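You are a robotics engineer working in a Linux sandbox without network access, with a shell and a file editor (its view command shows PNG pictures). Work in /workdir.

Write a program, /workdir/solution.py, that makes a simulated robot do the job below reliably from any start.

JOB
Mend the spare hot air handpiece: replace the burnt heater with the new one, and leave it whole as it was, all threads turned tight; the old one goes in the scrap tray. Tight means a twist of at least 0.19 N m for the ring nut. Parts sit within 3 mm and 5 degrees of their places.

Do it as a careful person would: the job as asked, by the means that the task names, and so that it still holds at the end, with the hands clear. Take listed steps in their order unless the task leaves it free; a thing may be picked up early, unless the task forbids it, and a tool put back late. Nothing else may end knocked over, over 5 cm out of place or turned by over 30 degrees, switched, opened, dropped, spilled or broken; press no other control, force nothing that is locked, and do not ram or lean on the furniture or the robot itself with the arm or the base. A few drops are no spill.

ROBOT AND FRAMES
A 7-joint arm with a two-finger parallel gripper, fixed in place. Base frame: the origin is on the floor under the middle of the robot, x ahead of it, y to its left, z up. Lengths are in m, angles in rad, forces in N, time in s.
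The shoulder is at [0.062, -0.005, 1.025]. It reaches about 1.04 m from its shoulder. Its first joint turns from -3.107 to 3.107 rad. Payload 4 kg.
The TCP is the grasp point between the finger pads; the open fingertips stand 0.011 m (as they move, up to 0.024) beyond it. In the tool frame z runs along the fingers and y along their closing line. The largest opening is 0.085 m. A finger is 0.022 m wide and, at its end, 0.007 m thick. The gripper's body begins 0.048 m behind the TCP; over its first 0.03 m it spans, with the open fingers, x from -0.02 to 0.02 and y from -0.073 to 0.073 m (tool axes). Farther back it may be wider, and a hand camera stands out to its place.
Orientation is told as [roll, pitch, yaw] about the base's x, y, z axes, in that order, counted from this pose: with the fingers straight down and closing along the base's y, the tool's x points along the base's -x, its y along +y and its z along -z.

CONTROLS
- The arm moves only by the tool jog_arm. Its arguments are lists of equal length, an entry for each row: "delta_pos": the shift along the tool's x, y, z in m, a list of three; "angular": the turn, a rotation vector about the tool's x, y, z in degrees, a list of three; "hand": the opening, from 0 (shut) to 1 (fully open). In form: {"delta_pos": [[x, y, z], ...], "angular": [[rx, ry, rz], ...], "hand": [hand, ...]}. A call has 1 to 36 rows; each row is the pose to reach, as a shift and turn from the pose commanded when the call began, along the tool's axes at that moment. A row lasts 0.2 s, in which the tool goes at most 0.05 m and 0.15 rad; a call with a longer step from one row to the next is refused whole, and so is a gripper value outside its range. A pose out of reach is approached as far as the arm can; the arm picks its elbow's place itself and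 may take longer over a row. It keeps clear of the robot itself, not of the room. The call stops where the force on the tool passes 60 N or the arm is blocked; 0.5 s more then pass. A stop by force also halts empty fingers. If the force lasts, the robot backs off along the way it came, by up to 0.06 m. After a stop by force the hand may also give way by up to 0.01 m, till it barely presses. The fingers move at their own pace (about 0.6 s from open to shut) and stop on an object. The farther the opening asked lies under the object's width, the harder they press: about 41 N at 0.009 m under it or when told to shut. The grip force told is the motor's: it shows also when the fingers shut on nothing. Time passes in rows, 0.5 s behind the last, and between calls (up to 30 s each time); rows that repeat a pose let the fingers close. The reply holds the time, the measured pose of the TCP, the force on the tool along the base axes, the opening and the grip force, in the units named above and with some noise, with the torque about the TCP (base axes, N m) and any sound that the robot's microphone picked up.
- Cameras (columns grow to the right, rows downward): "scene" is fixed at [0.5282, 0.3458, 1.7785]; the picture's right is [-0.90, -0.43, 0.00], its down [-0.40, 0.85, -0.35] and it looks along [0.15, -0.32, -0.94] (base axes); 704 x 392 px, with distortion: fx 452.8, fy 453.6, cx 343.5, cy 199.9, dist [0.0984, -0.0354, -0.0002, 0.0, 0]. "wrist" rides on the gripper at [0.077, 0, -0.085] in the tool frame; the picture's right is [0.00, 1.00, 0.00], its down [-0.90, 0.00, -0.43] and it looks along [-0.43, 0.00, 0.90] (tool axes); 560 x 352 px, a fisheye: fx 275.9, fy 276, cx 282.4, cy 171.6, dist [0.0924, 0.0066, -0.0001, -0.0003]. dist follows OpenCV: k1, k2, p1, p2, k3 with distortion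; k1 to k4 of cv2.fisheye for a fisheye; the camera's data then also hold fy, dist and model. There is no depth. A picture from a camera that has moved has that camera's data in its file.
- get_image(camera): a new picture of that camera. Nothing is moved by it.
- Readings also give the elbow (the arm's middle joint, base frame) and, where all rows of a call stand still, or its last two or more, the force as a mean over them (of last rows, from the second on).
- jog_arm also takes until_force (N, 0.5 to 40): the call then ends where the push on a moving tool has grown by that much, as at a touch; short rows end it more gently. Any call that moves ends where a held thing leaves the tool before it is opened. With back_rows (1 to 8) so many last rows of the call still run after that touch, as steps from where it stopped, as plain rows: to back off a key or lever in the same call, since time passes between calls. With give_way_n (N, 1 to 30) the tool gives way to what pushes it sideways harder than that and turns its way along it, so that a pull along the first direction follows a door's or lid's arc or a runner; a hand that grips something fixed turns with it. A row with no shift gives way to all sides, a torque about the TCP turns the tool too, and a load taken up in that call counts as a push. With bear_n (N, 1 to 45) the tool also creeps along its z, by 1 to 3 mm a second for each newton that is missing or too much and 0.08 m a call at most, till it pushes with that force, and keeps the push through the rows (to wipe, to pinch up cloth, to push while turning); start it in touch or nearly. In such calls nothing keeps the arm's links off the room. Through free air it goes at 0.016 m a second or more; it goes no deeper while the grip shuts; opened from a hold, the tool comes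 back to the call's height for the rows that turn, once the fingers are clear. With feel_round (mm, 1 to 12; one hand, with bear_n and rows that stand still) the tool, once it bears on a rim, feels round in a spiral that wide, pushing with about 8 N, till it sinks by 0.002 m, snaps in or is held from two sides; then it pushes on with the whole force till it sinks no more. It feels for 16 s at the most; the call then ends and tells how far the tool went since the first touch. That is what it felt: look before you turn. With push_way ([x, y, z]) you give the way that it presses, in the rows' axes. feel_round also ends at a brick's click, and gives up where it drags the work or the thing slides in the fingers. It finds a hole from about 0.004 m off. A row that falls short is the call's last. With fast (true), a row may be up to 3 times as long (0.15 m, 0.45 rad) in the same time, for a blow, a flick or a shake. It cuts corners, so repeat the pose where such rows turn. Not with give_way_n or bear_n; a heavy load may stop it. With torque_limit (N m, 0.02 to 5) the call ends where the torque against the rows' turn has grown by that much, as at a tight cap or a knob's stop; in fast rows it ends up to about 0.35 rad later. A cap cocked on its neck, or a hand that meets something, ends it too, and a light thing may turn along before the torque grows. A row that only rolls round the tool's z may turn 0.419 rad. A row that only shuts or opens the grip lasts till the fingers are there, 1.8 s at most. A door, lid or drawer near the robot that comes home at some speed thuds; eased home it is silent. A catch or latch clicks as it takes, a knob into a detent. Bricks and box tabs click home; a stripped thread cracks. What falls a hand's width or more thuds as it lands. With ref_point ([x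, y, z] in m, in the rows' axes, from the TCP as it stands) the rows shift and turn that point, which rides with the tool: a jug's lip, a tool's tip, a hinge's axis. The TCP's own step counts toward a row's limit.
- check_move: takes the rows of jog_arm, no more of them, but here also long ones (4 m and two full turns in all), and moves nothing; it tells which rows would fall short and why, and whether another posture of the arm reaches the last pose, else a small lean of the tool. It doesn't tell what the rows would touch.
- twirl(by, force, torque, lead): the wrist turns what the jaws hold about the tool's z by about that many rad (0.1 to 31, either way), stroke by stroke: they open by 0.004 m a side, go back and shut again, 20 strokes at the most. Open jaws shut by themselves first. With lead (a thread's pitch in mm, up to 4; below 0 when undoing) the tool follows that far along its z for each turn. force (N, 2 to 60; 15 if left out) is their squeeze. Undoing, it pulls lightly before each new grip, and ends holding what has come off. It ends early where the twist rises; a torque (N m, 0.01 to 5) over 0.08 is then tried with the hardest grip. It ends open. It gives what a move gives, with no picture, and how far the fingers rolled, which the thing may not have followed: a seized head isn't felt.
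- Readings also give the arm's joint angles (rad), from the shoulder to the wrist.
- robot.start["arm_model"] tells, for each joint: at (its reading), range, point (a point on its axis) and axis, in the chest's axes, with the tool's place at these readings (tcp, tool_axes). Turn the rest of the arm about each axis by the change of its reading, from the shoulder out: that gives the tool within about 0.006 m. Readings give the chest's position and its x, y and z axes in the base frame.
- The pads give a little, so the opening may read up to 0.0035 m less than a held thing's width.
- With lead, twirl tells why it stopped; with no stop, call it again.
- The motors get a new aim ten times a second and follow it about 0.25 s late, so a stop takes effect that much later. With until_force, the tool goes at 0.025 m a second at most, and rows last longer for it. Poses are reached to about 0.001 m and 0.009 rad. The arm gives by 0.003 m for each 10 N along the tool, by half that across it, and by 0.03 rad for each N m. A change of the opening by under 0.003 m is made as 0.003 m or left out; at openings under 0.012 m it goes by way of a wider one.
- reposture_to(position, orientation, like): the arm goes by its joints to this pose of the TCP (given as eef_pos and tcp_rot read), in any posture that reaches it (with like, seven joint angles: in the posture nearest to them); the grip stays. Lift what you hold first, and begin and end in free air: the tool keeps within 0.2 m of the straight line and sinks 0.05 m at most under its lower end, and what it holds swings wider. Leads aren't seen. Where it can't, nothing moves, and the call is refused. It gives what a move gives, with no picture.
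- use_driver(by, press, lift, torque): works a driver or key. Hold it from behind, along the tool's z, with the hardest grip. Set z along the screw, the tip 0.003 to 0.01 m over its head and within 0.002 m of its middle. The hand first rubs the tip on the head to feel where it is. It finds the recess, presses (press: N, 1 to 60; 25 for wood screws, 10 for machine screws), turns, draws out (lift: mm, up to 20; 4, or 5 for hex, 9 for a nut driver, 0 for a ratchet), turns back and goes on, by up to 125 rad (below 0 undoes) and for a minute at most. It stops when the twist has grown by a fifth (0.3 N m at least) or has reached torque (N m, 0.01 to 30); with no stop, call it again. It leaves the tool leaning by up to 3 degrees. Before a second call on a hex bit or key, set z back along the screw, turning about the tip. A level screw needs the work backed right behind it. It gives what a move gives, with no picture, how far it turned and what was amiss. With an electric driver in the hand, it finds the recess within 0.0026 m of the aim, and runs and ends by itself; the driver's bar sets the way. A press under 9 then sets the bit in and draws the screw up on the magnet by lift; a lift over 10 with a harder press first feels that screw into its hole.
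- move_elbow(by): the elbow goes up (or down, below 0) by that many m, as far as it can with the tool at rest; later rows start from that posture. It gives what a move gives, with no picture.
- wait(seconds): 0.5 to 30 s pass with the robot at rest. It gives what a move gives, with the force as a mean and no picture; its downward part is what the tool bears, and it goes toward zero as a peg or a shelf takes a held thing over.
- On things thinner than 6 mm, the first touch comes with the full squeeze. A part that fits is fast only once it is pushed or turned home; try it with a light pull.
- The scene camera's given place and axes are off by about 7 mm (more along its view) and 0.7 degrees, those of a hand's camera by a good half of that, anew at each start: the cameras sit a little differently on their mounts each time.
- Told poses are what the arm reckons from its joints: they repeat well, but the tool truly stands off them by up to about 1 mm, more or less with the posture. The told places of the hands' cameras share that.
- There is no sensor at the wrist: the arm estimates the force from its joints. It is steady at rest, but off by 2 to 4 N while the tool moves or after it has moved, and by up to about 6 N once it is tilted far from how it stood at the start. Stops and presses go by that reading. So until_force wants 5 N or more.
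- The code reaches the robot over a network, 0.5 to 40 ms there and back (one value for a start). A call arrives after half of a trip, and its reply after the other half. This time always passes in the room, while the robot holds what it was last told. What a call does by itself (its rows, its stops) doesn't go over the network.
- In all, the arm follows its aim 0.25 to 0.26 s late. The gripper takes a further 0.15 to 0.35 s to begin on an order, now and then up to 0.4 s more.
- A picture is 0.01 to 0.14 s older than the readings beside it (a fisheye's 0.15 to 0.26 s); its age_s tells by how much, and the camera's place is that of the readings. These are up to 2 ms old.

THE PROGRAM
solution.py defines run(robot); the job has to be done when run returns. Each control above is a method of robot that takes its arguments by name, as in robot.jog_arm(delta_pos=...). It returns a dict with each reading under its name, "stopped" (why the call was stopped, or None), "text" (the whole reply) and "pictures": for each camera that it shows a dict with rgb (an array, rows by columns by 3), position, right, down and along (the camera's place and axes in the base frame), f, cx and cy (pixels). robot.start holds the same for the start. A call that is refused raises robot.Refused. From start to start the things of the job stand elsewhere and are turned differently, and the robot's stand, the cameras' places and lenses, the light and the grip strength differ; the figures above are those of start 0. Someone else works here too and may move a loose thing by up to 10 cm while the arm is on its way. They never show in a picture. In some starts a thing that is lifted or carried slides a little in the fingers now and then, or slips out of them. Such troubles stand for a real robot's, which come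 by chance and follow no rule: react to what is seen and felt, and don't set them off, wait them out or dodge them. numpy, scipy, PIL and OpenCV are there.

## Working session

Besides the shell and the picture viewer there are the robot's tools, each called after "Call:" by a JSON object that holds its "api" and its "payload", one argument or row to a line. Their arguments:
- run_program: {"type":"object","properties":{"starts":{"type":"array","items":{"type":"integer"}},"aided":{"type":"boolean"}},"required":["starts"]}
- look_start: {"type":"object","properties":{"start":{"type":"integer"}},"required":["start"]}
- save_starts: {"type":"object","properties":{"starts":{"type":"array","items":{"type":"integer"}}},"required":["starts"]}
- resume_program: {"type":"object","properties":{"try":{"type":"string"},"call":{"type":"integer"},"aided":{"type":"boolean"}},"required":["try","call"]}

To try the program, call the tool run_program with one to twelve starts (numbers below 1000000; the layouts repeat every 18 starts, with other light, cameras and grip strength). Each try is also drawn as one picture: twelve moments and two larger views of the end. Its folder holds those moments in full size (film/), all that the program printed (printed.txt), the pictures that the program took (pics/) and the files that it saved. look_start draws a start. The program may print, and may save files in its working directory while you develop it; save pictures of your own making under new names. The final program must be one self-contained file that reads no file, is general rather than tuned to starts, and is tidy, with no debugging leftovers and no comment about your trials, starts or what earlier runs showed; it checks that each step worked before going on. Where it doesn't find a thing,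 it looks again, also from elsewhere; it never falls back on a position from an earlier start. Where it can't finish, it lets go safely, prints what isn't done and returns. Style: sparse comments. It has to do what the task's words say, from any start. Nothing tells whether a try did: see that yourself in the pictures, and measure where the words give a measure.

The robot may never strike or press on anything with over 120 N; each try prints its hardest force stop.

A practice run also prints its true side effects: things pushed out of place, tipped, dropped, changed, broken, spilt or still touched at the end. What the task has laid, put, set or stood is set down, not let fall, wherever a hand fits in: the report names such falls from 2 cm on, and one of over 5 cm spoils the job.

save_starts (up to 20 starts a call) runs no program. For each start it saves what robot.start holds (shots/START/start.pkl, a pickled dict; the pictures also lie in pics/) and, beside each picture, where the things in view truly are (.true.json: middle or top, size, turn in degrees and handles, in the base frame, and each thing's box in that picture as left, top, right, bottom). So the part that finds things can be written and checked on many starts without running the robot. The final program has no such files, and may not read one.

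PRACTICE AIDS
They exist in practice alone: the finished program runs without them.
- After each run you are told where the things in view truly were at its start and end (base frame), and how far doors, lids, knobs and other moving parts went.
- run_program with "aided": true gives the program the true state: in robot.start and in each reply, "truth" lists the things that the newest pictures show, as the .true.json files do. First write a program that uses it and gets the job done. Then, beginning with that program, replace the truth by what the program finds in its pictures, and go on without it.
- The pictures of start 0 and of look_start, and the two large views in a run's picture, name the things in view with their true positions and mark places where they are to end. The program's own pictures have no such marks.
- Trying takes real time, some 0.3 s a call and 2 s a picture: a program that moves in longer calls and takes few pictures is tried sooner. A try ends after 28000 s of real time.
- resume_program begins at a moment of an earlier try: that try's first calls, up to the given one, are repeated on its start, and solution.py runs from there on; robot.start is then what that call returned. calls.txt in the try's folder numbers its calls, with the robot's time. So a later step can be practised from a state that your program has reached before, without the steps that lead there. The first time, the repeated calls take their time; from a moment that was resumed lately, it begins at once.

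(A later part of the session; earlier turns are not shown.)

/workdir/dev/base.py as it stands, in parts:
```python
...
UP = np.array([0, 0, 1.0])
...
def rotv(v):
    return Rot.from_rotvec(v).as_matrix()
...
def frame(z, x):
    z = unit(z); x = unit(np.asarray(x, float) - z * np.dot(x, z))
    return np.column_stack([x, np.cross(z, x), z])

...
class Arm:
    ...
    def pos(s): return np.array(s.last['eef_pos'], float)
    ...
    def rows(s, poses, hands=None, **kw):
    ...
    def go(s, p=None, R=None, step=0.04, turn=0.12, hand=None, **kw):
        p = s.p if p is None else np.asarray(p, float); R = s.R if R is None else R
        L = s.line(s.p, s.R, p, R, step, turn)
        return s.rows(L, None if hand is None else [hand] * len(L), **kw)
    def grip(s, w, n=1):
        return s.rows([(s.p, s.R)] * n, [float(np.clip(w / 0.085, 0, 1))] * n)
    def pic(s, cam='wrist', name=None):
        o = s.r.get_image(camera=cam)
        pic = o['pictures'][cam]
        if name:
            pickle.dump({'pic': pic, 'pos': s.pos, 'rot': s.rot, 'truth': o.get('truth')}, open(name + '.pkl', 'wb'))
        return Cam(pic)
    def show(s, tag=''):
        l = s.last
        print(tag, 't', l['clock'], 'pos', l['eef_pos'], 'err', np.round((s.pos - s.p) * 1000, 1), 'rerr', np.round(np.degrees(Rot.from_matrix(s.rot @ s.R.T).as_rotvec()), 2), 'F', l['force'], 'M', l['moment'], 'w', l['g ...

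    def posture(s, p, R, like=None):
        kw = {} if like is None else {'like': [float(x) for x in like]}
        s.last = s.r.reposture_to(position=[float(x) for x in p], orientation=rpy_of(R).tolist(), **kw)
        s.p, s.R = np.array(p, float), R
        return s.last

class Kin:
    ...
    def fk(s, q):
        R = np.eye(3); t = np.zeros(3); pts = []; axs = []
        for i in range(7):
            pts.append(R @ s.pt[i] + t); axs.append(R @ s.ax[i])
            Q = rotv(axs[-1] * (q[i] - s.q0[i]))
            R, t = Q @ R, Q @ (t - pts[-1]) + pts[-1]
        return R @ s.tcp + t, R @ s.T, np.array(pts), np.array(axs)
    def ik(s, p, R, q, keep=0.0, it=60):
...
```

View /workdir/tmp/c0.png

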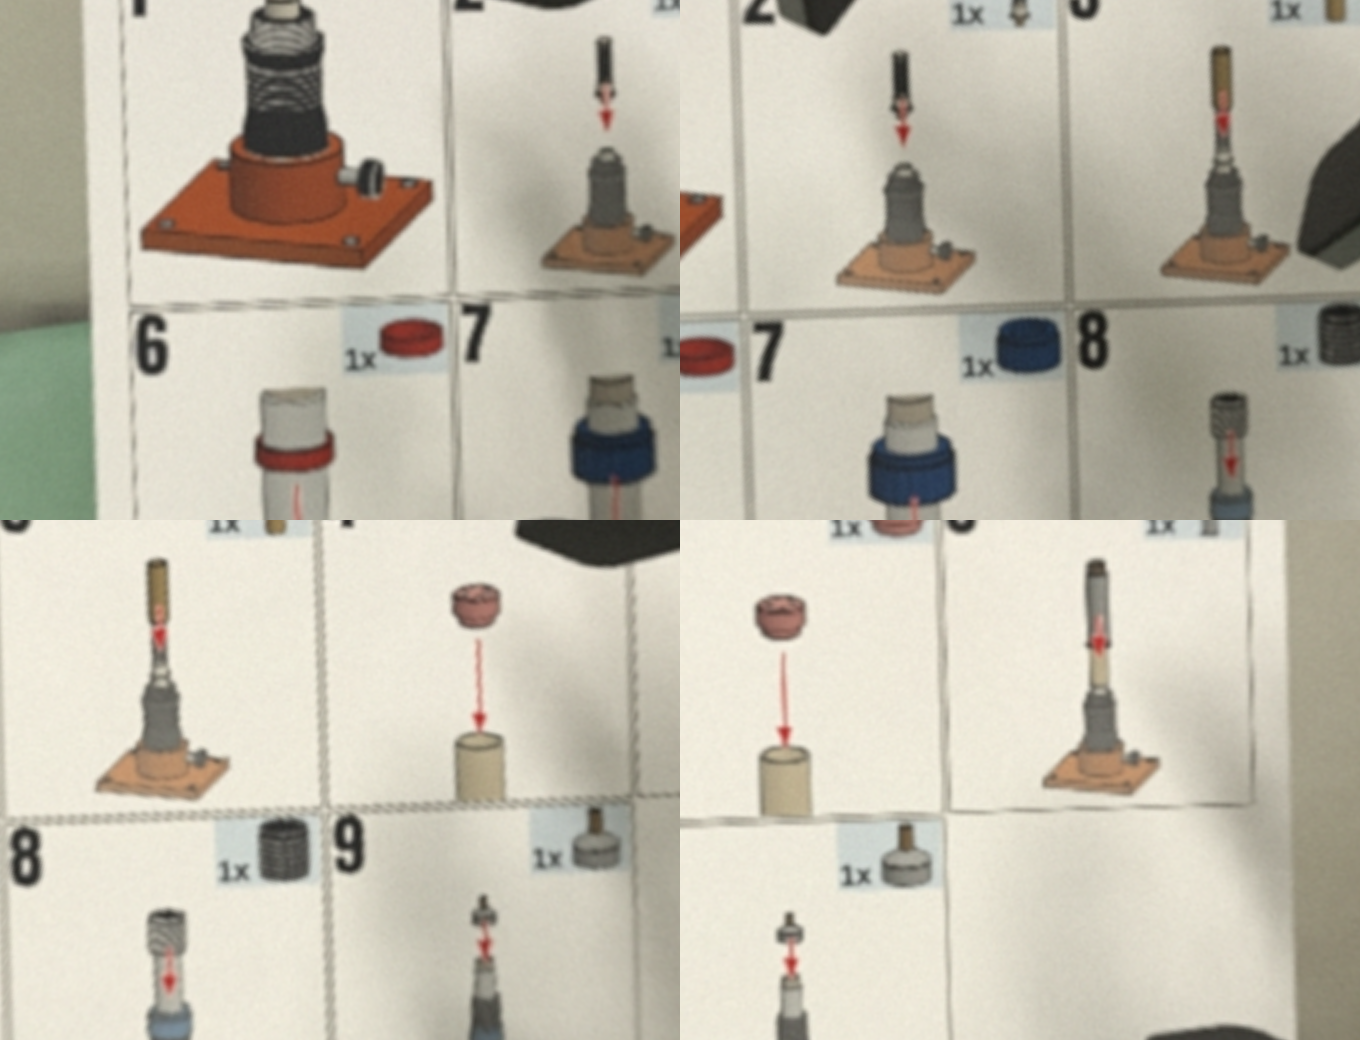

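View /workdir/tmp/c1.png

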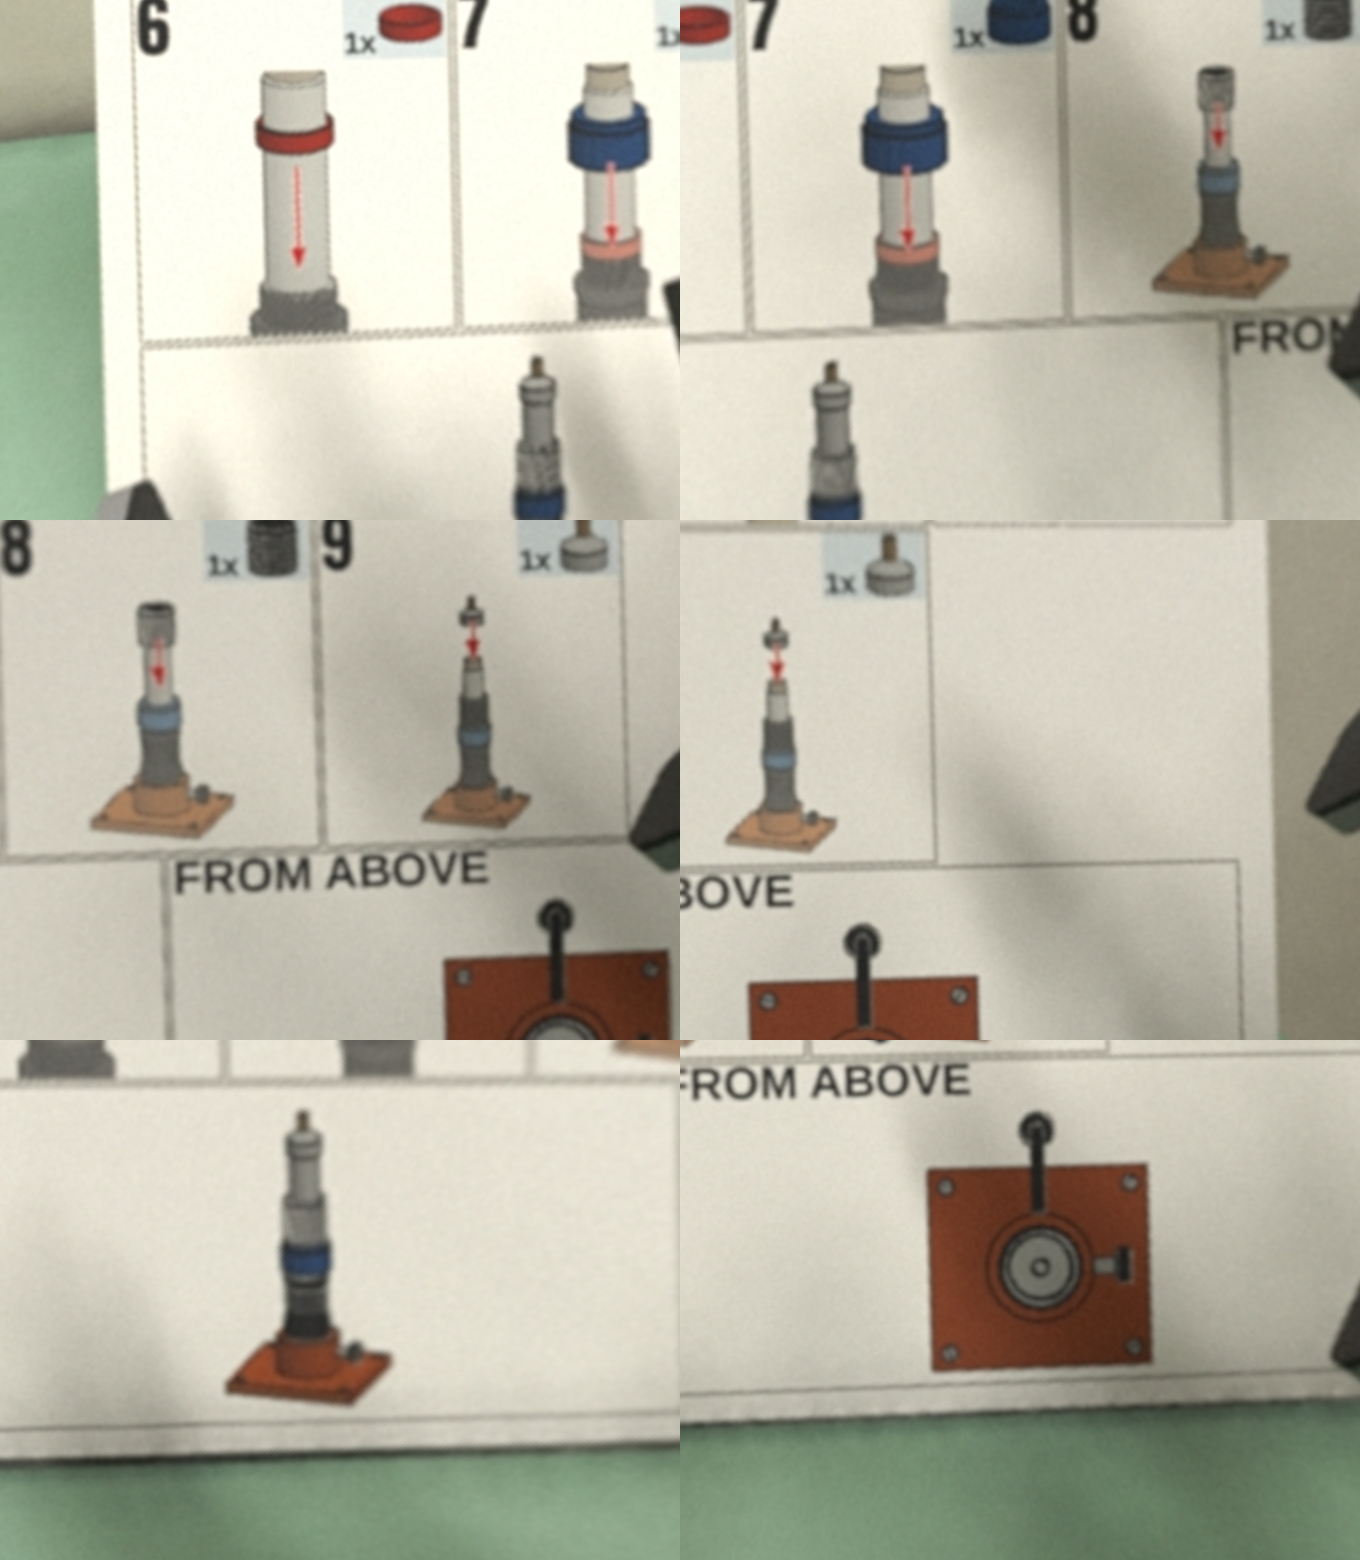

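View /workdir/tmp/c2.png

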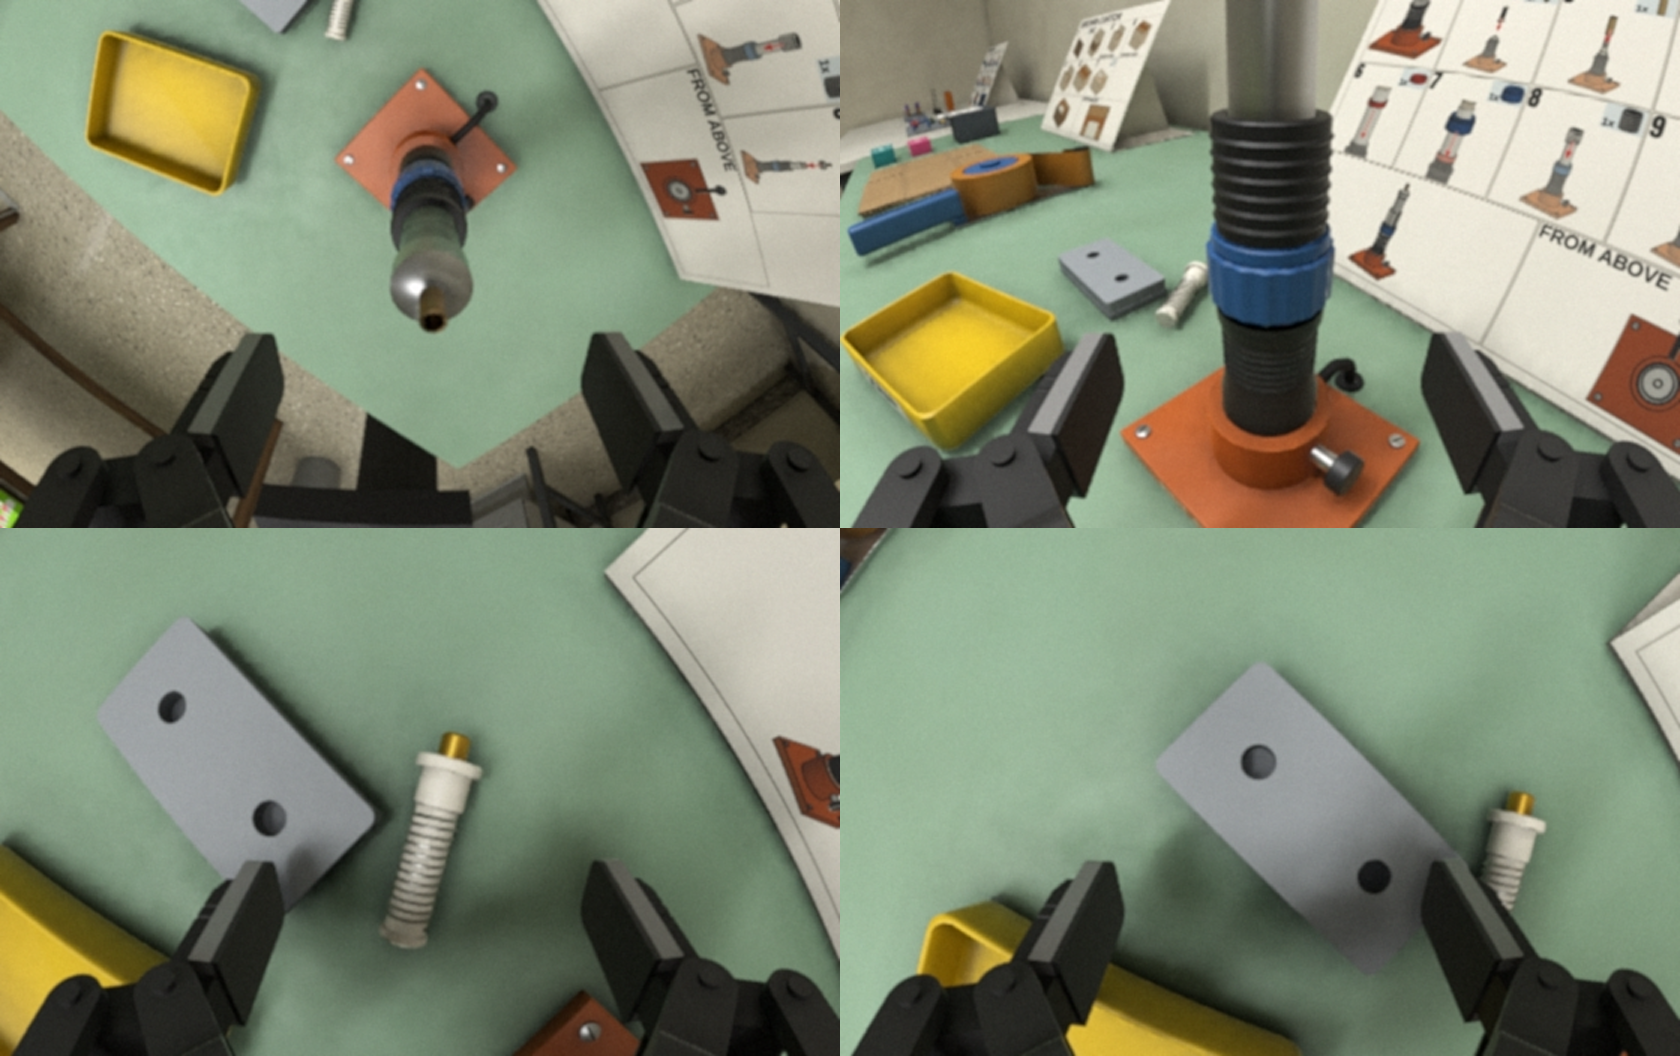

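```bash
cd /workdir; cat >> dev/base.py <<'EOF'

def side(az, tilt):
    """Tool that comes from direction az, leaning by tilt from the vertical, camera on top."""
    h = np.array([np.cos(az), np.sin(az), 0])
    return frame(-h * np.sin(tilt) - UP * np.cos(tilt), UP * np.sin(tilt) - h * np.cos(tilt))
EOF
cat > dev/k1.py <<'EOF'
import sys; sys.path.insert(0,'dev')
from base import *
s=pickle.load(open('shots/0/start.pkl','rb'))
k=Kin(s)
for H in ([.701,-.057],[.595,-.022],[.355,-.436]):
  for th in (65,):
    print(H,th)
    az0=np.degrees(np.arctan2(H[1],H[0]-.06))
    q=np.array([0.5+np.radians(az0),1.0,0,1.0,1.5,1.5,-1.0])
    for al in range(60,250,15):
        R=side(np.radians(al+az0),np.radians(th))
        q,e=k.ik(np.r_[H,0.849],R,q,keep=0.1)
        print(al,q.round(2),round(e,4))
EOF
python3 dev/k1.py
```

```text
[0.701, -0.057] 65
60 [ 0.29  1.69 -0.23 -0.2   1.18  2.26 -1.96] 0.08
75 [ 0.3   1.71 -0.11 -0.2   1.17  2.13 -1.81] 0.0288
90 [ 0.32  1.89  0.   -0.6   1.22  2.05 -1.47] 0.0
105 [ 0.35  2.09  0.   -1.08  1.27  1.94 -1.11] 0.0
120 [ 0.36  2.24  0.   -1.43  1.2   1.81 -0.84] 0.0
135 [ 0.33  2.35  0.   -1.71  1.02  1.71 -0.6 ] 0.0
150 [ 0.25  2.44 -0.   -1.93  0.76  1.66 -0.37] 0.0
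165 [ 0.1   2.49 -0.   -2.08  0.41  1.64 -0.17] 0.0
180 [-0.09  2.51 -0.   -2.14 -0.    1.64  0.  ] 0.0
195 [-0.28  2.49 -0.   -2.08 -0.41  1.64  0.18] 0.0
210 [-0.43  2.44 -0.   -1.93 -0.76  1.66  0.38] 0.0
225 [-0.51  2.35 -0.   -1.71 -1.03  1.72  0.6 ] 0.0
240 [-0.54  2.24  0.   -1.42 -1.2   1.81  0.85] 0.0
[0.595, -0.022] 65
60 [ 0.3   1.45 -0.01  0.42  0.77  2.13 -2.32] 0.0
75 [ 0.38  1.27 -0.    0.88  0.82  1.82 -2.4 ] 0.0
90 [ 0.44  1.14 -0.    1.22  0.93  1.57 -2.46] 0.0
105 [ 0.49  1.03  0.    1.52  1.11  1.35 -2.56] 0.0
120 [ 0.51  0.95  0.    1.79  1.37  1.18 -2.71] 0.0
135 [ 0.49  0.9   0.    2.04  1.73  1.09 -2.92] 0.0
150 [ 0.41  0.88  0.    2.26  2.17  1.13 -3.14] 0.0
165 [ 0.23  0.89  0.    2.42  2.65  1.28 -3.23] 0.0
180 [-0.04  0.9   0.01  2.48  3.15  1.38 -3.15] 0.0
195 [-0.31  0.89  0.01  2.42  3.64  1.28 -3.06] 0.0
210 [-0.49  0.88  0.    2.26  4.12  1.13 -3.15] 0.0
225 [-0.58  0.9  -0.    2.05  4.56  1.09 -3.36] 0.0
240 [-0.59  0.95  0.    1.8   4.92  1.18 -3.57] 0.0
[0.355, -0.436] 65
60 [-0.63  1.41 -0.01  0.52  0.74  2.09 -2.37] 0.0
75 [-0.55  1.25 -0.    0.93  0.81  1.8  -2.43] 0.0
90 [-0.49  1.12 -0.    1.26  0.93  1.56 -2.48] 0.0
105 [-0.44  1.02  0.    1.55  1.11  1.34 -2.58] 0.0
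120 [-0.42  0.94  0.    1.82  1.37  1.18 -2.73] 0.0
135 [-0.43  0.89  0.    2.07  1.73  1.1  -2.95] 0.0
150 [-0.52  0.88  0.    2.29  2.17  1.14 -3.16] 0.0
165 [-0.7   0.9   0.    2.45  2.64  1.31 -3.25] 0.0
180 [-0.97  0.91  0.01  2.51  3.15  1.42 -3.15] 0.0
195 [-1.25  0.9   0.01  2.45  3.65  1.31 -3.04] 0.0
210 [-1.44  0.88  0.    2.29  4.12  1.15 -3.12] 0.0
225 [-1.52  0.89 -0.    2.07  4.56  1.1  -3.34] 0.0
240 [-1.54  0.94  0.    1.82  4.92  1.18 -3.55] 0.0
```

```bash
cd /workdir; cat >> dev/base.py <<'EOF'

SHOULDER = np.array([0.06, 0, 1.025]); UPPER, FORE, HAND = 0.4208, 0.3144, 0.3095
def joints(p, R, flip):
    """Joint angles with the elbow up; flip is the sign of the sixth joint. None if out of reach."""
    w = p - HAND * R[:, 2] - SHOULDER; d = np.linalg.norm(w)
    c = (d * d - UPPER ** 2 - FORE ** 2) / (2 * UPPER * FORE)
    if abs(c) > 1: return None
    q1, q4 = np.arctan2(w[1], w[0]), np.arccos(c)
    q2 = np.arctan2(np.hypot(w[0], w[1]), w[2]) - np.arctan2(FORE * np.sin(q4), UPPER + FORE * c)
    M = (rotv([0, 0, q1]) @ rotv([0, q2 + q4, 0])).T @ R @ np.diag([-1, -1, 1])
    q6 = flip * np.arccos(np.clip(M[2, 2], -1, 1))
    q5 = -np.arctan2(flip * M[1, 2], flip * M[0, 2]); q7 = -np.arctan2(flip * M[2, 1], -flip * M[2, 0])
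    return np.array([q1, q2, 0, q4, q5, q6, q7])
EOF
cat > dev/k1.py <<'EOF'
import sys; sys.path.insert(0,'dev')
from base import *
s=pickle.load(open('shots/0/start.pkl','rb'))
k=Kin(s)
for H in ([.701,-.057],[.595,-.022]):
  for th in (65,85):
    print(H,th)
    az0=np.degrees(np.arctan2(H[1],H[0]-.06))
    for al in range(75,250,21):
        R=side(np.radians(al+az0),np.radians(th)); p=np.r_[H,0.849]
        q=joints(p,R,-1)
        if q is None: continue
        P,T,_,_=k.fk(q)
        print(al,q.round(2),(P-p).round(3),round(Rot.from_matrix(T@R.T).magnitude(),3))
EOF
python3 dev/k1.py
cat > dev/e2.py <<'EOF'
D = np.radians
def run(robot):
    a = Arm(robot)
    H = np.array([0.630, -0.057, 0.0]); th = D(65)
    def at(z, al, back=0.0):
        R = side(D(al), th); return H + UP * z - R[:, 2] * back, R
    p, R = at(0.849, 120, 0.1)
    a.posture(p + UP * 0.15, R, joints(p + UP * 0.15, R, -1)); a.show('post'); print(a.last['text'])
    a.go(p, R); a.go(); a.pic(name='pre')
    a.go(*at(0.849, 120, 0.004), step=0.02); a.go(); a.show('in'); a.pic(name='in')
    for s in range(4):
        a.grip(0.0); a.show('shut'); print(a.last['text'])
        for al in range(120, 210, 30):
            a.rows([at(0.849, x, 0.004) for x in np.linspace(al, al + 30, 7)[1:]], torque_limit=1.0); a.show(f'turn{al}')
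        print(a.last['text'])
        a.grip(0.065); a.show('open')
        a.pic(name=f's{s}')
        print([(t['name'], t['centre'], t['yaw'], t['tilt']) for t in a.last.get('truth', []) if 'centre' in t])
        a.rows([at(0.849, x, 0.004) for x in np.linspace(210, 120, 14)[1:]]); a.show('back')
EOF
cat dev/base.py dev/e2.py > solution.py
```

```text
[0.701, -0.057] 65
96 [ 0.34  1.29  0.    0.82 -2.11 -1.6   0.95] [0.    0.001 0.   ] 0.0
117 [ 0.36  1.09  0.    1.36 -1.85 -1.23  0.75] [ 0.     0.001 -0.   ] 0.0
138 [ 0.32  0.96  0.    1.76 -1.37 -1.    0.46] [ 0.     0.001 -0.   ] 0.0
159 [ 0.17  0.9   0.    2.03 -0.7  -0.97  0.15] [ 0.     0.001 -0.   ] 0.0
180 [-0.09  0.88  0.    2.14 -0.   -1.01  0.  ] [ 0.     0.002 -0.   ] 0.0
201 [-0.35  0.9   0.    2.03  0.7  -0.97 -0.15] [ 0.     0.001 -0.   ] 0.0
222 [-0.5   0.96  0.    1.76  1.37 -1.   -0.46] [ 0.     0.001 -0.   ] 0.0
243 [-0.54  1.09  0.    1.36  1.85 -1.23 -0.75] [ 0.     0.001 -0.001] 0.0
[0.701, -0.057] 85
96 [ 0.38  1.52  0.    0.63 -1.85 -1.82  0.94] [0.    0.001 0.   ] 0.0
117 [ 0.41  1.29  0.    1.28 -1.64 -1.51  0.57] [ 0.     0.001 -0.   ] 0.0
138 [ 0.37  1.19  0.    1.72 -1.22 -1.4   0.22] [-0.     0.001 -0.   ] 0.0
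159 [ 0.21  1.17  0.    2.02 -0.67 -1.52 -0.03] [-0.     0.001 -0.   ] 0.0
180 [-0.09  1.18  0.    2.13 -0.   -1.66 -0.  ] [ 0.     0.002 -0.   ] 0.0
201 [-0.39  1.17  0.    2.02  0.67 -1.52  0.03] [ 0.     0.001 -0.   ] 0.0
222 [-0.55  1.19  0.    1.72  1.22 -1.4  -0.22] [ 0.     0.001 -0.   ] 0.0
243 [-0.59  1.29  0.    1.28  1.64 -1.51 -0.57] [ 0.     0.001 -0.001] 0.0
[0.595, -0.022] 65
75 [ 0.38  1.27  0.    0.88 -2.33 -1.82  0.74] [ 0.     0.001 -0.   ] 0.0
96 [ 0.46  1.09  0.    1.34 -2.15 -1.48  0.65] [ 0.     0.001 -0.   ] 0.0
117 [ 0.51  0.96  0.    1.74 -1.83 -1.21  0.47] [-0.     0.001 -0.   ] 0.0
138 [ 0.48  0.89  0.    2.09 -1.33 -1.09  0.17] [-0.     0.001 -0.   ] 0.0
159 [ 0.31  0.88  0.    2.37 -0.69 -1.22 -0.07] [-0.     0.001 -0.   ] 0.0
180 [-0.04  0.91  0.    2.48 -0.   -1.38 -0.  ] [ 0.     0.001 -0.   ] 0.0
201 [-0.39  0.88  0.    2.37  0.69 -1.22  0.07] [ 0.     0.001 -0.   ] 0.0
222 [-0.56  0.89  0.    2.09  1.33 -1.09 -0.17] [ 0.     0.001 -0.   ] 0.0
243 [-0.59  0.96  0.    1.74  1.83 -1.21 -0.47] [ 0.     0.001 -0.   ] 0.0
[0.595, -0.022] 85
75 [ 0.41  1.52  0.    0.63 -2.09 -2.09  0.82] [ 0.     0.001 -0.   ] 0.0
96 [ 0.51  1.31  0.    1.21 -1.99 -1.75  0.56] [-0.     0.001 -0.   ] 0.0
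117 [ 0.57  1.2   0.    1.65 -1.73 -1.53  0.29] [-0.     0.001 -0.   ] 0.0
138 [ 0.55  1.17  0.    2.03 -1.32 -1.5  -0.06] [-0.     0.001 -0.   ] 0.0
159 [ 0.38  1.23  0.    2.32 -0.8  -1.77 -0.29] [-0.     0.001 -0.   ] 0.0
180 [-0.04  1.31  0.    2.44 -0.   -2.09 -0.  ] [ 0.     0.001 -0.   ] 0.0
201 [-0.46  1.23  0.    2.32  0.8  -1.77  0.29] [ 0.     0.001 -0.   ] 0.0
222 [-0.63  1.17  0.    2.03  1.32 -1.5   0.06] [ 0.     0.001 -0.   ] 0.0
243 [-0.65  1.2   0.    1.65  1.73 -1.53 -0.29] [ 0.     0.001 -0.   ] 0.0
```

Call:
{"api": "run_program", "payload": {
  "starts": [2],
  "aided": true
}}

```text
start 2: the program ran to its end; ended at 60 s after 35 calls; force stops 0; side effects: none; picture: runs/005_start2/film.png
truly, at the start (base frame, m): steel barrel middle [0.63, -0.057, 0.896], turned -135.0 degrees; heat guard middle [0.63, -0.057, 0.879], turned -135.0 degrees; new heater middle [0.667, 0.019, 0.749], turned 49.0 degrees; ring nut middle [0.63, -0.057, 0.849], turned -135.0 degrees; air nozzle middle [0.63, -0.057, 0.953], turned -135.0 degrees; scrap top [0.659, 0.164, 0.744], turned -118.0 degrees
truly, at the end (base frame, m): steel barrel middle [0.63, -0.057, 0.896], turned -135.0 degrees; heat guard middle [0.63, -0.057, 0.881], turned -134.0 degrees; new heater middle [0.667, 0.019, 0.749], turned 49.0 degrees; ring nut middle [0.63, -0.057, 0.851], turned -134.0 degrees; air nozzle middle [0.63, -0.057, 0.953], turned -135.0 degrees; scrap top [0.659, 0.164, 0.744], turned -118.0 degrees; heater stand middle [0.786, 0.07, 0.748], turned -135.0 degrees; leaflet middle [0.816, -0.202, 0.873], turned -126.0 degrees; scrap tray middle [0.659, 0.164, 0.755], turned -118.0 degrees
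 t 49.8 pos [0.6274, -0.0537, 0.8506] err [-0.8  0.2 -0.1] rerr [0.12 0.07 0.03] F [-2.9, 0.2, -1.4] M [-0.26, -0.14, -0.09] w 0.0413 26.8 q [0.475, 0.948, 0.091, 1.787, -1.696, -1.063, 0.461] None
clock: 49.8
eef_pos: [0.6274, -0.0537, 0.8506]
tcp_rot: [0.0, 1.132, 2.095]
force: [-2.9, 0.2, -1.4]
mean force: [-2.12, 0.71, -1.55]
moment: [-0.26, -0.14, -0.09]
grip_width: 0.0413
grip_force: 26.8
joint angles: [0.475, 0.948, 0.091, 1.787, -1.696, -1.063, 0.461]
elbow: [0.3672, 0.151, 1.2699]
joints allow a turn about the tool's z of: [4.538, -2.618]
chest position: [0.0, 0.0001, 1.0248]
chest axes: [[1.0, 0.0, 0.0001], [0.0, 1.0, 0.0], [-0.0001, 0.0, 1.0]]
turn120 t 51.5 pos [0.6259, -0.0552, 0.8508] err [-1.  -0.   0.1] rerr [ 0.15  0.01 -0.14] F [-3.1, -0.7, 0.6] M [0.08, 0.09, -0.18] w 0.0413 26.4 q [0.356, 0.871, 0.138, 2.236, -0.77, -1.03, -0.056] None
turn150 t 53.2 pos [0.6254, -0.0568, 0.8509] err [-1.   0.2  0.2] rerr [0.22 0.03 0.09] F [-1.3, -1.8, 0.1] M [0.25, 0.19, 0.0] w 0.0413 26.3 q [-0.051, 0.88, 0.202, 2.374, 0.243, -1.267, -0.143] None
turn180 t 55.0 pos [0.6263, -0.059, 0.8514] err [-0.6 -0.2  0.7] rerr [0.19 0.01 0.13] F [-0.5, 1.7, 3.0] M [-0.03, 0.44, -0.08] w 0.0413 26.3 q [-0.365, 0.897, 0.267, 2.087, 1.145, -1.243, -0.272] None
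clock: 55.0
eef_pos: [0.6263, -0.059, 0.8514]
tcp_rot: [-0.007, 1.136, -2.622]
force: [-0.5, 1.7, 3.0]
moment: [-0.03, 0.44, -0.08]
grip_width: 0.0413
grip_force: 26.3
joint angles: [-0.365, 0.897, 0.267, 2.087, 1.145, -1.243, -0.272]
elbow: [0.3661, -0.123, 1.286]
joints allow a turn about the tool's z of: [6.109, -3.84]
chest position: [0.0, 0.0001, 1.0248]
chest axes: [[1.0, 0.0, 0.0001], [0.0, 1.0, 0.0], [-0.0001, 0.0, 1.0]]
open t 56.1 pos [0.626, -0.0586, 0.8504] err [-0.9  0.2 -0.3] rerr [0.23 0.03 0.18] F [1.8, 2.9, 1.2] M [-0.03, 0.39, -0.1] w 0.0653 0.1 q [-0.365, 0.899, 0.267, 2.087, 1.143, -1.244, -0.271] None
[('steel barrel', [0.63, -0.057, 0.896], -135.0, 0), ('heat guard', [0.63, -0.057, 0.881], -134.0, 0), ('new heater', [0.667, 0.019, 0.749], 49.0, 93), ('ring nut', [0.63, -0.057, 0.851], -134.0, 0), ('air nozzle', [0.63, -0.057, 0.953], -135.0, 0), ('heater stand', [0.786, 0.07, 0.748], -135.0, 0), ('leaflet', [0.816, -0.202, 0.873], -126.0, 0), ('scrap tray', [0.659, 0.164, 0.755], -118.0, 0)]
back t 59.5 pos [0.6274, -0.054, 0.8502] err [-0.8 -0.1 -0.5] rerr [ 0.05 -0.03 -0.09] F [-0.2, -0.5, 0.2] M [0.06, 0.01, 0.13] w 0.0653 0.1 q [0.459, 0.949, 0.068, 1.785, -1.688, -1.08, 0.457] None
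```

```bash
cd /workdir; grep -E "^(post|in|shut|turn|open|back|\[|STOP|SHORT)" runs/005_start2/printed.txt | sed -e 's/ q \[.*//' | cut -c1-220
```

```text
post t 9.5 pos [0.5848, 0.0217, 1.0413] err [0.1 0.2 0. ] rerr [ 0.17 -0.24  0.2 ] F [-1.5, 0.9, 0.2] M [0.1, 0.09, 0.1] w 0.0851 0.0
in t 13.7 pos [0.628, -0.0537, 0.8506] err [-0.2  0.2 -0.1] rerr [-0.08  0.07  0.17] F [-0.9, 1.2, -0.5] M [0.01, -0.12, -0.04] w 0.0851 0.1
shut t 15.7 pos [0.6275, -0.0538, 0.8507] err [-0.7  0.1  0. ] rerr [-0.11  0.13  0.07] F [-3.6, 0.6, -0.2] M [0.05, -0.2, -0.03] w 0.0413 26.3
turn120 t 17.4 pos [0.626, -0.0552, 0.851] err [-0.9 -0.   0.3] rerr [-0.02  0.11  0.02] F [-1.8, 0.1, 2.0] M [0.24, 0.1, -0.12] w 0.0413 27.2
turn150 t 19.1 pos [0.6254, -0.0568, 0.8512] err [-1.   0.2  0.5] rerr [0.05 0.03 0.08] F [-2.3, -0.5, 2.3] M [0.21, 0.31, 0.06] w 0.0413 26.3
turn180 t 20.9 pos [0.626, -0.0584, 0.8517] err [-0.9  0.4  1. ] rerr [ 0.09 -0.05 -0.01] F [1.3, 1.0, 2.2] M [0.05, 0.34, 0.12] w 0.0413 26.5
open t 22.0 pos [0.6262, -0.0585, 0.8505] err [-0.7  0.3 -0.2] rerr [ 0.09 -0.05 -0.01] F [1.7, 1.5, 0.9] M [0.02, 0.3, 0.11] w 0.0653 0.0
[('steel barrel', [0.63, -0.057, 0.896], -135.0, 0), ('heat guard', [0.63, -0.057, 0.88], -45.0, 0), ('new heater', [0.667, 0.019, 0.749], 49.0, 93), ('ring nut', [0.63, -0.057, 0.849], -45.0, 0), ('air nozzle', [0.63, -
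back t 25.4 pos [0.6281, -0.0536, 0.8508] err [-0.1  0.3  0.1] rerr [-0.    0.06 -0.07] F [-1.4, 0.7, 0.9] M [0.19, -0.01, 0.06] w 0.0653 0.1
shut t 27.0 pos [0.6276, -0.0538, 0.8507] err [-0.6  0.1  0. ] rerr [-0.09  0.09 -0.17] F [-3.9, -0.2, 1.4] M [0.19, -0.02, 0.06] w 0.0413 26.8
turn120 t 28.8 pos [0.6258, -0.0551, 0.851] err [-1.1  0.1  0.3] rerr [-0.    0.1  -0.05] F [-2.2, -0.7, 1.0] M [0.19, 0.03, -0.1] w 0.0413 26.1
turn150 t 30.4 pos [0.6254, -0.0568, 0.8513] err [-1.   0.2  0.6] rerr [ 0.05 -0.03  0.08] F [-1.8, 0.7, 0.7] M [0.12, 0.12, -0.33] w 0.0413 27.2
turn180 t 32.2 pos [0.626, -0.0587, 0.8515] err [-0.9  0.1  0.8] rerr [ 0.16 -0.08  0.38] F [0.5, 2.6, 2.3] M [0.02, 0.37, -0.26] w 0.0413 26.9
open t 33.3 pos [0.6259, -0.0586, 0.8503] err [-1.   0.2 -0.4] rerr [ 0.13 -0.03 -0.08] F [3.1, 3.0, 0.7] M [-0.03, 0.31, -0.23] w 0.0653 0.1
[('steel barrel', [0.63, -0.057, 0.896], -135.0, 0), ('heat guard', [0.63, -0.057, 0.88], 46.0, 0), ('new heater', [0.667, 0.019, 0.749], 49.0, 93), ('ring nut', [0.63, -0.057, 0.85], 46.0, 0), ('air nozzle', [0.63, -0.0
back t 36.7 pos [0.6274, -0.0533, 0.8502] err [-0.8  0.6 -0.5] rerr [ 0.06 -0.16  0.05] F [-0.6, 0.8, 0.2] M [0.06, -0.2, 0.07] w 0.0653 0.0
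shut t 38.3 pos [0.6275, -0.054, 0.8503] err [-0.7 -0.1 -0.4] rerr [-0.   -0.06  0.02] F [-3.7, 0.0, 0.8] M [0.07, -0.19, 0.15] w 0.0413 27.0
turn120 t 40.0 pos [0.626, -0.055, 0.8502] err [-0.9  0.2 -0.5] rerr [ 0.13 -0.11 -0.04] F [-3.8, -2.9, 2.2] M [0.37, 0.19, 0.18] w 0.0413 26.7
turn150 t 41.7 pos [0.6256, -0.0569, 0.8508] err [-0.8  0.1  0.1] rerr [0.27 0.03 0.19] F [-0.1, -1.6, 0.1] M [0.27, 0.2, -0.02] w 0.0413 26.9
turn180 t 43.5 pos [0.6263, -0.0585, 0.8512] err [-0.6  0.3  0.5] rerr [0.27 0.06 0.06] F [3.1, 0.8, 2.0] M [0.17, 0.69, 0.13] w 0.0413 27.0
open t 44.5 pos [0.6263, -0.0584, 0.8514] err [-0.6  0.4  0.7] rerr [0.27 0.06 0.06] F [3.4, 1.0, 1.5] M [0.19, 0.58, 0.12] w 0.0653 0.0
[('steel barrel', [0.63, -0.057, 0.896], -135.0, 0), ('heat guard', [0.63, -0.057, 0.881], 136.0, 0), ('new heater', [0.667, 0.019, 0.749], 49.0, 93), ('ring nut', [0.63, -0.057, 0.85], 136.0, 0), ('air nozzle', [0.63, -
back t 48.0 pos [0.6275, -0.0533, 0.8499] err [-0.7  0.6 -0.8] rerr [ 0.18 -0.15  0.16] F [-0.4, 1.2, -1.8] M [-0.3, -0.12, -0.07] w 0.0653 0.1
shut t 49.8 pos [0.6274, -0.0537, 0.8506] err [-0.8  0.2 -0.1] rerr [0.12 0.07 0.03] F [-2.9, 0.2, -1.4] M [-0.26, -0.14, -0.09] w 0.0413 26.8
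turn120 t 51.5 pos [0.6259, -0.0552, 0.8508] err [-1.  -0.   0.1] rerr [ 0.15  0.01 -0.14] F [-3.1, -0.7, 0.6] M [0.08, 0.09, -0.18] w 0.0413 26.4
turn150 t 53.2 pos [0.6254, -0.0568, 0.8509] err [-1.   0.2  0.2] rerr [0.22 0.03 0.09] F [-1.3, -1.8, 0.1] M [0.25, 0.19, 0.0] w 0.0413 26.3
turn180 t 55.0 pos [0.6263, -0.059, 0.8514] err [-0.6 -0.2  0.7] rerr [0.19 0.01 0.13] F [-0.5, 1.7, 3.0] M [-0.03, 0.44, -0.08] w 0.0413 26.3
open t 56.1 pos [0.626, -0.0586, 0.8504] err [-0.9  0.2 -0.3] rerr [0.23 0.03 0.18] F [1.8, 2.9, 1.2] M [-0.03, 0.39, -0.1] w 0.0653 0.1
[('steel barrel', [0.63, -0.057, 0.896], -135.0, 0), ('heat guard', [0.63, -0.057, 0.881], -134.0, 0), ('new heater', [0.667, 0.019, 0.749], 49.0, 93), ('ring nut', [0.63, -0.057, 0.851], -134.0, 0), ('air nozzle', [0.63
back t 59.5 pos [0.6274, -0.054, 0.8502] err [-0.8 -0.1 -0.5] rerr [ 0.05 -0.03 -0.09] F [-0.2, -0.5, 0.2] M [0.06, 0.01, 0.13] w 0.0653 0.1
```

View /workdir/runs/005_start2/film.png

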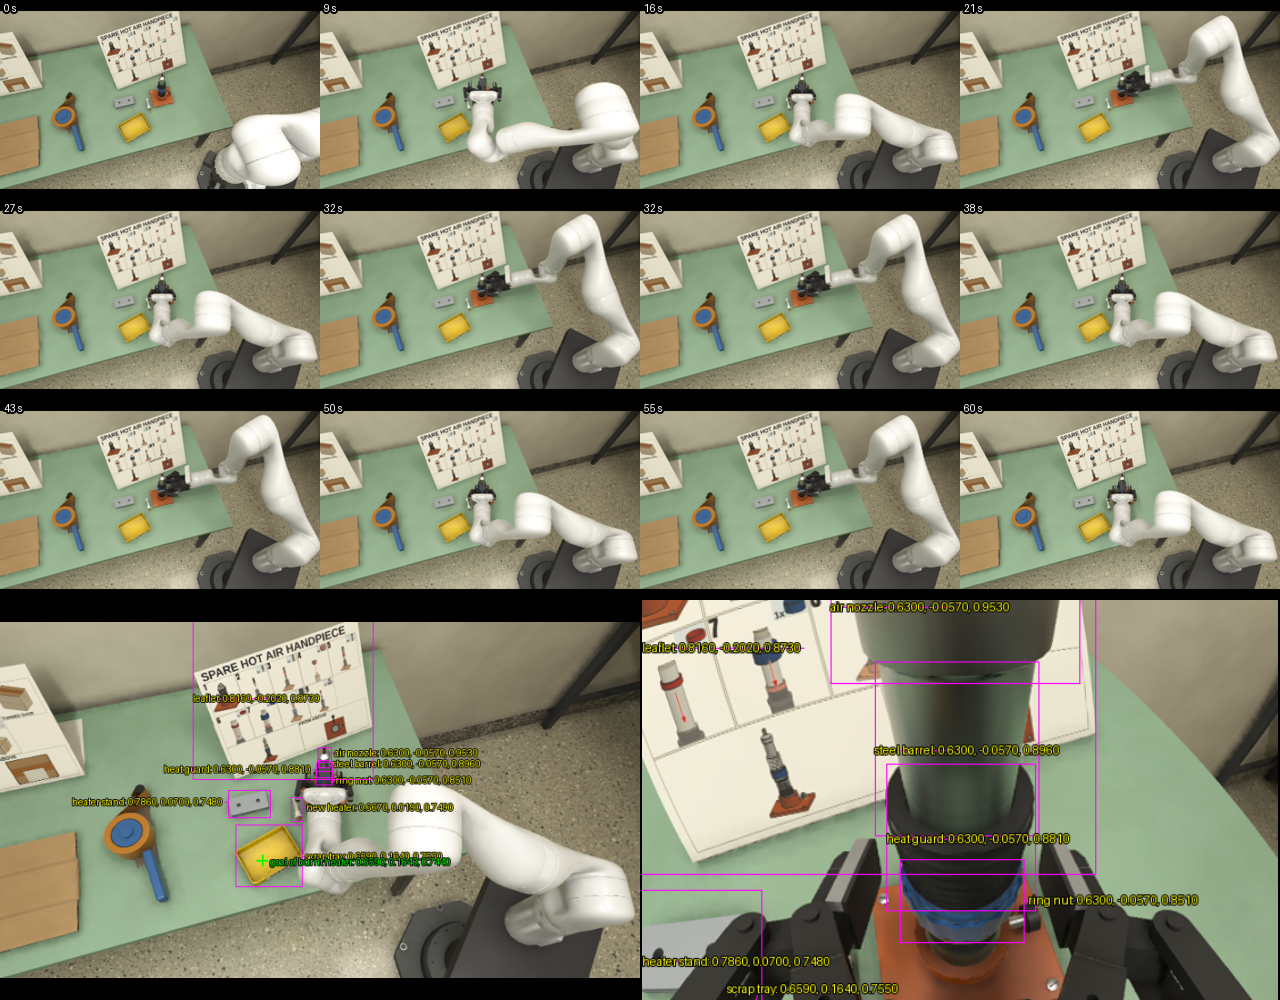

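```bash
cd /workdir; cat >> dev/base.py <<'EOF'

def tr(a, names=None):
    print('   truth', [(t['name'], t['centre'], t['yaw'], t['tilt']) for t in a.last.get('truth', []) if 'centre' in t and (t['name'] in names if names else t['name'] not in ('leaflet', 'heater stand', 'scrap tray', 'blue tape gun'))])
D = np.radians
EOF
sed -i "s/'q', l\['joint angles'\], l\['stopped'\])/l['stopped'], [x for x in l['text'].split('\\\\n') if x.split(':')[0] not in ('clock','eef_pos','tcp_rot','force','moment','grip_width','grip_force','joint angles','elbow','chest position','chest axes') and not x.startswith('joints allow')])/" dev/base.py
cat > dev/e2.py <<'EOF'
def run(robot):
    a = Arm(robot)
    H = np.array([0.630, -0.057, 0.0]); th = D(65)
    def at(z, al, back=0.0):
        R = side(D(al), th); return H + UP * z - R[:, 2] * back, R
    z = 0.851
    for s in range(12):
        a.go(*at(z, 120, 0.004)); a.grip(0.0)
        a.rows([at(z + 0.0005 * (x - 120) / 90, x, 0.004) for x in np.linspace(120, 210, 14)[1:]]); z += 0.0005
        a.go(); a.show(f'turned{s}')
        a.go(a.p + UP * 0.003, step=0.001); a.rows([(a.p, a.R)] * 2); a.show('pull')
        a.pic(); a.go(); tr(a, ['ring nut', 'steel barrel'])
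        free = a.pos[2] > a.p[2] - 0.0007 and a.last['force'][2] > -3
        if free: break
        a.go(a.p - UP * 0.003)
        a.grip(0.065)
        a.rows([at(z, x, 0.004) for x in np.linspace(210, 120, 14)[1:]])
EOF
cat dev/base.py dev/e2.py > solution.py
```

```text
(no output)
```

Call:
{"api": "resume_program", "payload": {
  "try": "runs/005_start2",
  "call": 35,
  "aided": true
}}

```text
start 2: the program ran to its end; ended at 173 s after 85 calls; force stops 0; side effects: hw nut is still touched; picture: runs/006_start2/film.png
truly, at the start (base frame, m): steel barrel middle [0.63, -0.057, 0.896], turned -135.0 degrees; heat guard middle [0.63, -0.057, 0.879], turned -135.0 degrees; new heater middle [0.667, 0.019, 0.749], turned 49.0 degrees; ring nut middle [0.63, -0.057, 0.849], turned -135.0 degrees; air nozzle middle [0.63, -0.057, 0.953], turned -135.0 degrees; scrap top [0.659, 0.164, 0.744], turned -118.0 degrees
truly, at the end (base frame, m): steel barrel middle [0.63, -0.057, 0.896], turned -135.0 degrees; heat guard middle [0.63, -0.058, 0.887], turned -127.0 degrees; new heater middle [0.667, 0.019, 0.749], turned 49.0 degrees; ring nut middle [0.63, -0.058, 0.857], turned -127.0 degrees; air nozzle middle [0.63, -0.057, 0.953], turned -135.0 degrees; scrap top [0.659, 0.164, 0.744], turned -118.0 degrees; leaflet middle [0.816, -0.202, 0.873], turned -126.0 degrees; heater stand middle [0.786, 0.07, 0.748], turned -135.0 degrees; scrap tray middle [0.659, 0.164, 0.755], turned -118.0 degrees
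']
   truth [('steel barrel', [0.63, -0.057, 0.896], -135.0, 0), ('ring nut', [0.63, -0.057, 0.852], 139.0, 0)]
turned3 t 110.9 pos [0.6268, -0.0579, 0.8562] err [-0.1  0.9  1.5] rerr [-0.01 -0.17  0.08] F [-0.5, 1.0, 3.5] M [0.12, 0.35, -0.1] w 0.0419 26.4 None ['mean force: [-0.31, 1.07, 3.66]']
pull t 113.1 pos [0.6269, -0.0579, 0.8562] err [ 0.   0.9 -1.5] rerr [ 0.06 -0.    0.22] F [0.0, 1.8, -3.2] M [0.12, 0.29, -0.08] w 0.0419 26.3 None ['mean force: [-0.01, 1.96, -3.08]']
   truth [('steel barrel', [0.63, -0.057, 0.896], -135.0, 0), ('ring nut', [0.63, -0.057, 0.853], -131.0, 0)]
turned4 t 125.9 pos [0.6264, -0.0582, 0.8561] err [-0.5  0.6  0.9] rerr [-0.04  0.07  0.29] F [-1.7, 2.2, 3.1] M [0.0, 0.26, 0.1] w 0.0419 27.0 None ['mean force: [-1.54, 2.38, 3.16]']
pull t 128.1 pos [0.6264, -0.0582, 0.8561] err [-0.5  0.6 -2.1] rerr [-0.04  0.21  0.16] F [-0.6, 2.3, -3.1] M [0.01, 0.23, 0.14] w 0.0419 26.4 None ['mean force: [-0.7, 2.57, -3.19]']
   truth [('steel barrel', [0.63, -0.057, 0.896], -135.0, 0), ('ring nut', [0.63, -0.057, 0.853], -40.0, 0)]
turned5 t 140.5 pos [0.6267, -0.0581, 0.8567] err [-0.2  0.7  1. ] rerr [-0.15  0.01  0.26] F [-0.6, 1.9, 4.2] M [0.09, 0.54, 0.15] w 0.0419 26.7 None ['mean force: [-0.63, 1.84, 4.17]']
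pull t 142.7 pos [0.6267, -0.0581, 0.8568] err [-0.2  0.7 -1.9] rerr [-0.14  0.15  0.3 ] F [0.2, 2.2, -2.3] M [0.09, 0.46, 0.16] w 0.0419 27.2 None ['mean force: [0.31, 2.2, -2.3]']
   truth [('steel barrel', [0.63, -0.057, 0.896], -135.0, 0), ('ring nut', [0.63, -0.057, 0.854], 51.0, 0)]
turned6 t 155.4 pos [0.6269, -0.0579, 0.8577] err [0.  0.9 1.5] rerr [0.03 0.05 0.28] F [-0.7, 2.0, 3.9] M [0.13, 0.35, -0.06] w 0.0424 27.0 None ['mean force: [-0.43, 2.17, 3.84]']
pull t 157.6 pos [0.6269, -0.0579, 0.8577] err [ 0.   0.9 -1.5] rerr [0.1  0.02 0.09] F [1.1, 4.7, -2.4] M [0.09, 0.33, -0.03] w 0.0424 27.2 None ['mean force: [1.19, 4.52, -2.16]']
   truth [('steel barrel', [0.63, -0.057, 0.896], -135.0, 0), ('ring nut', [0.63, -0.057, 0.854], 142.0, 0)]
turned7 t 169.8 pos [0.6274, -0.0578, 0.8572] err [0.5 1.  0.5] rerr [-0.   -0.24  0.14] F [0.2, 2.6, 4.5] M [0.17, 0.3, -0.14] w 0.0424 26.5 None ['mean force: [0.17, 2.41, 4.47]']
pull t 172.0 pos [0.6271, -0.0582, 0.8592] err [ 0.2  0.6 -0.5] rerr [-0.16 -0.06  0.15] F [-0.4, 3.8, 1.2] M [0.16, 0.22, -0.18] w 0.0424 27.2 None ['mean force: [-0.5, 3.81, 1.28]']
   truth [('steel barrel', [0.63, -0.057, 0.896], -135.0, 0), ('ring nut', [0.63, -0.058, 0.857], -127.0, 0)]
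```

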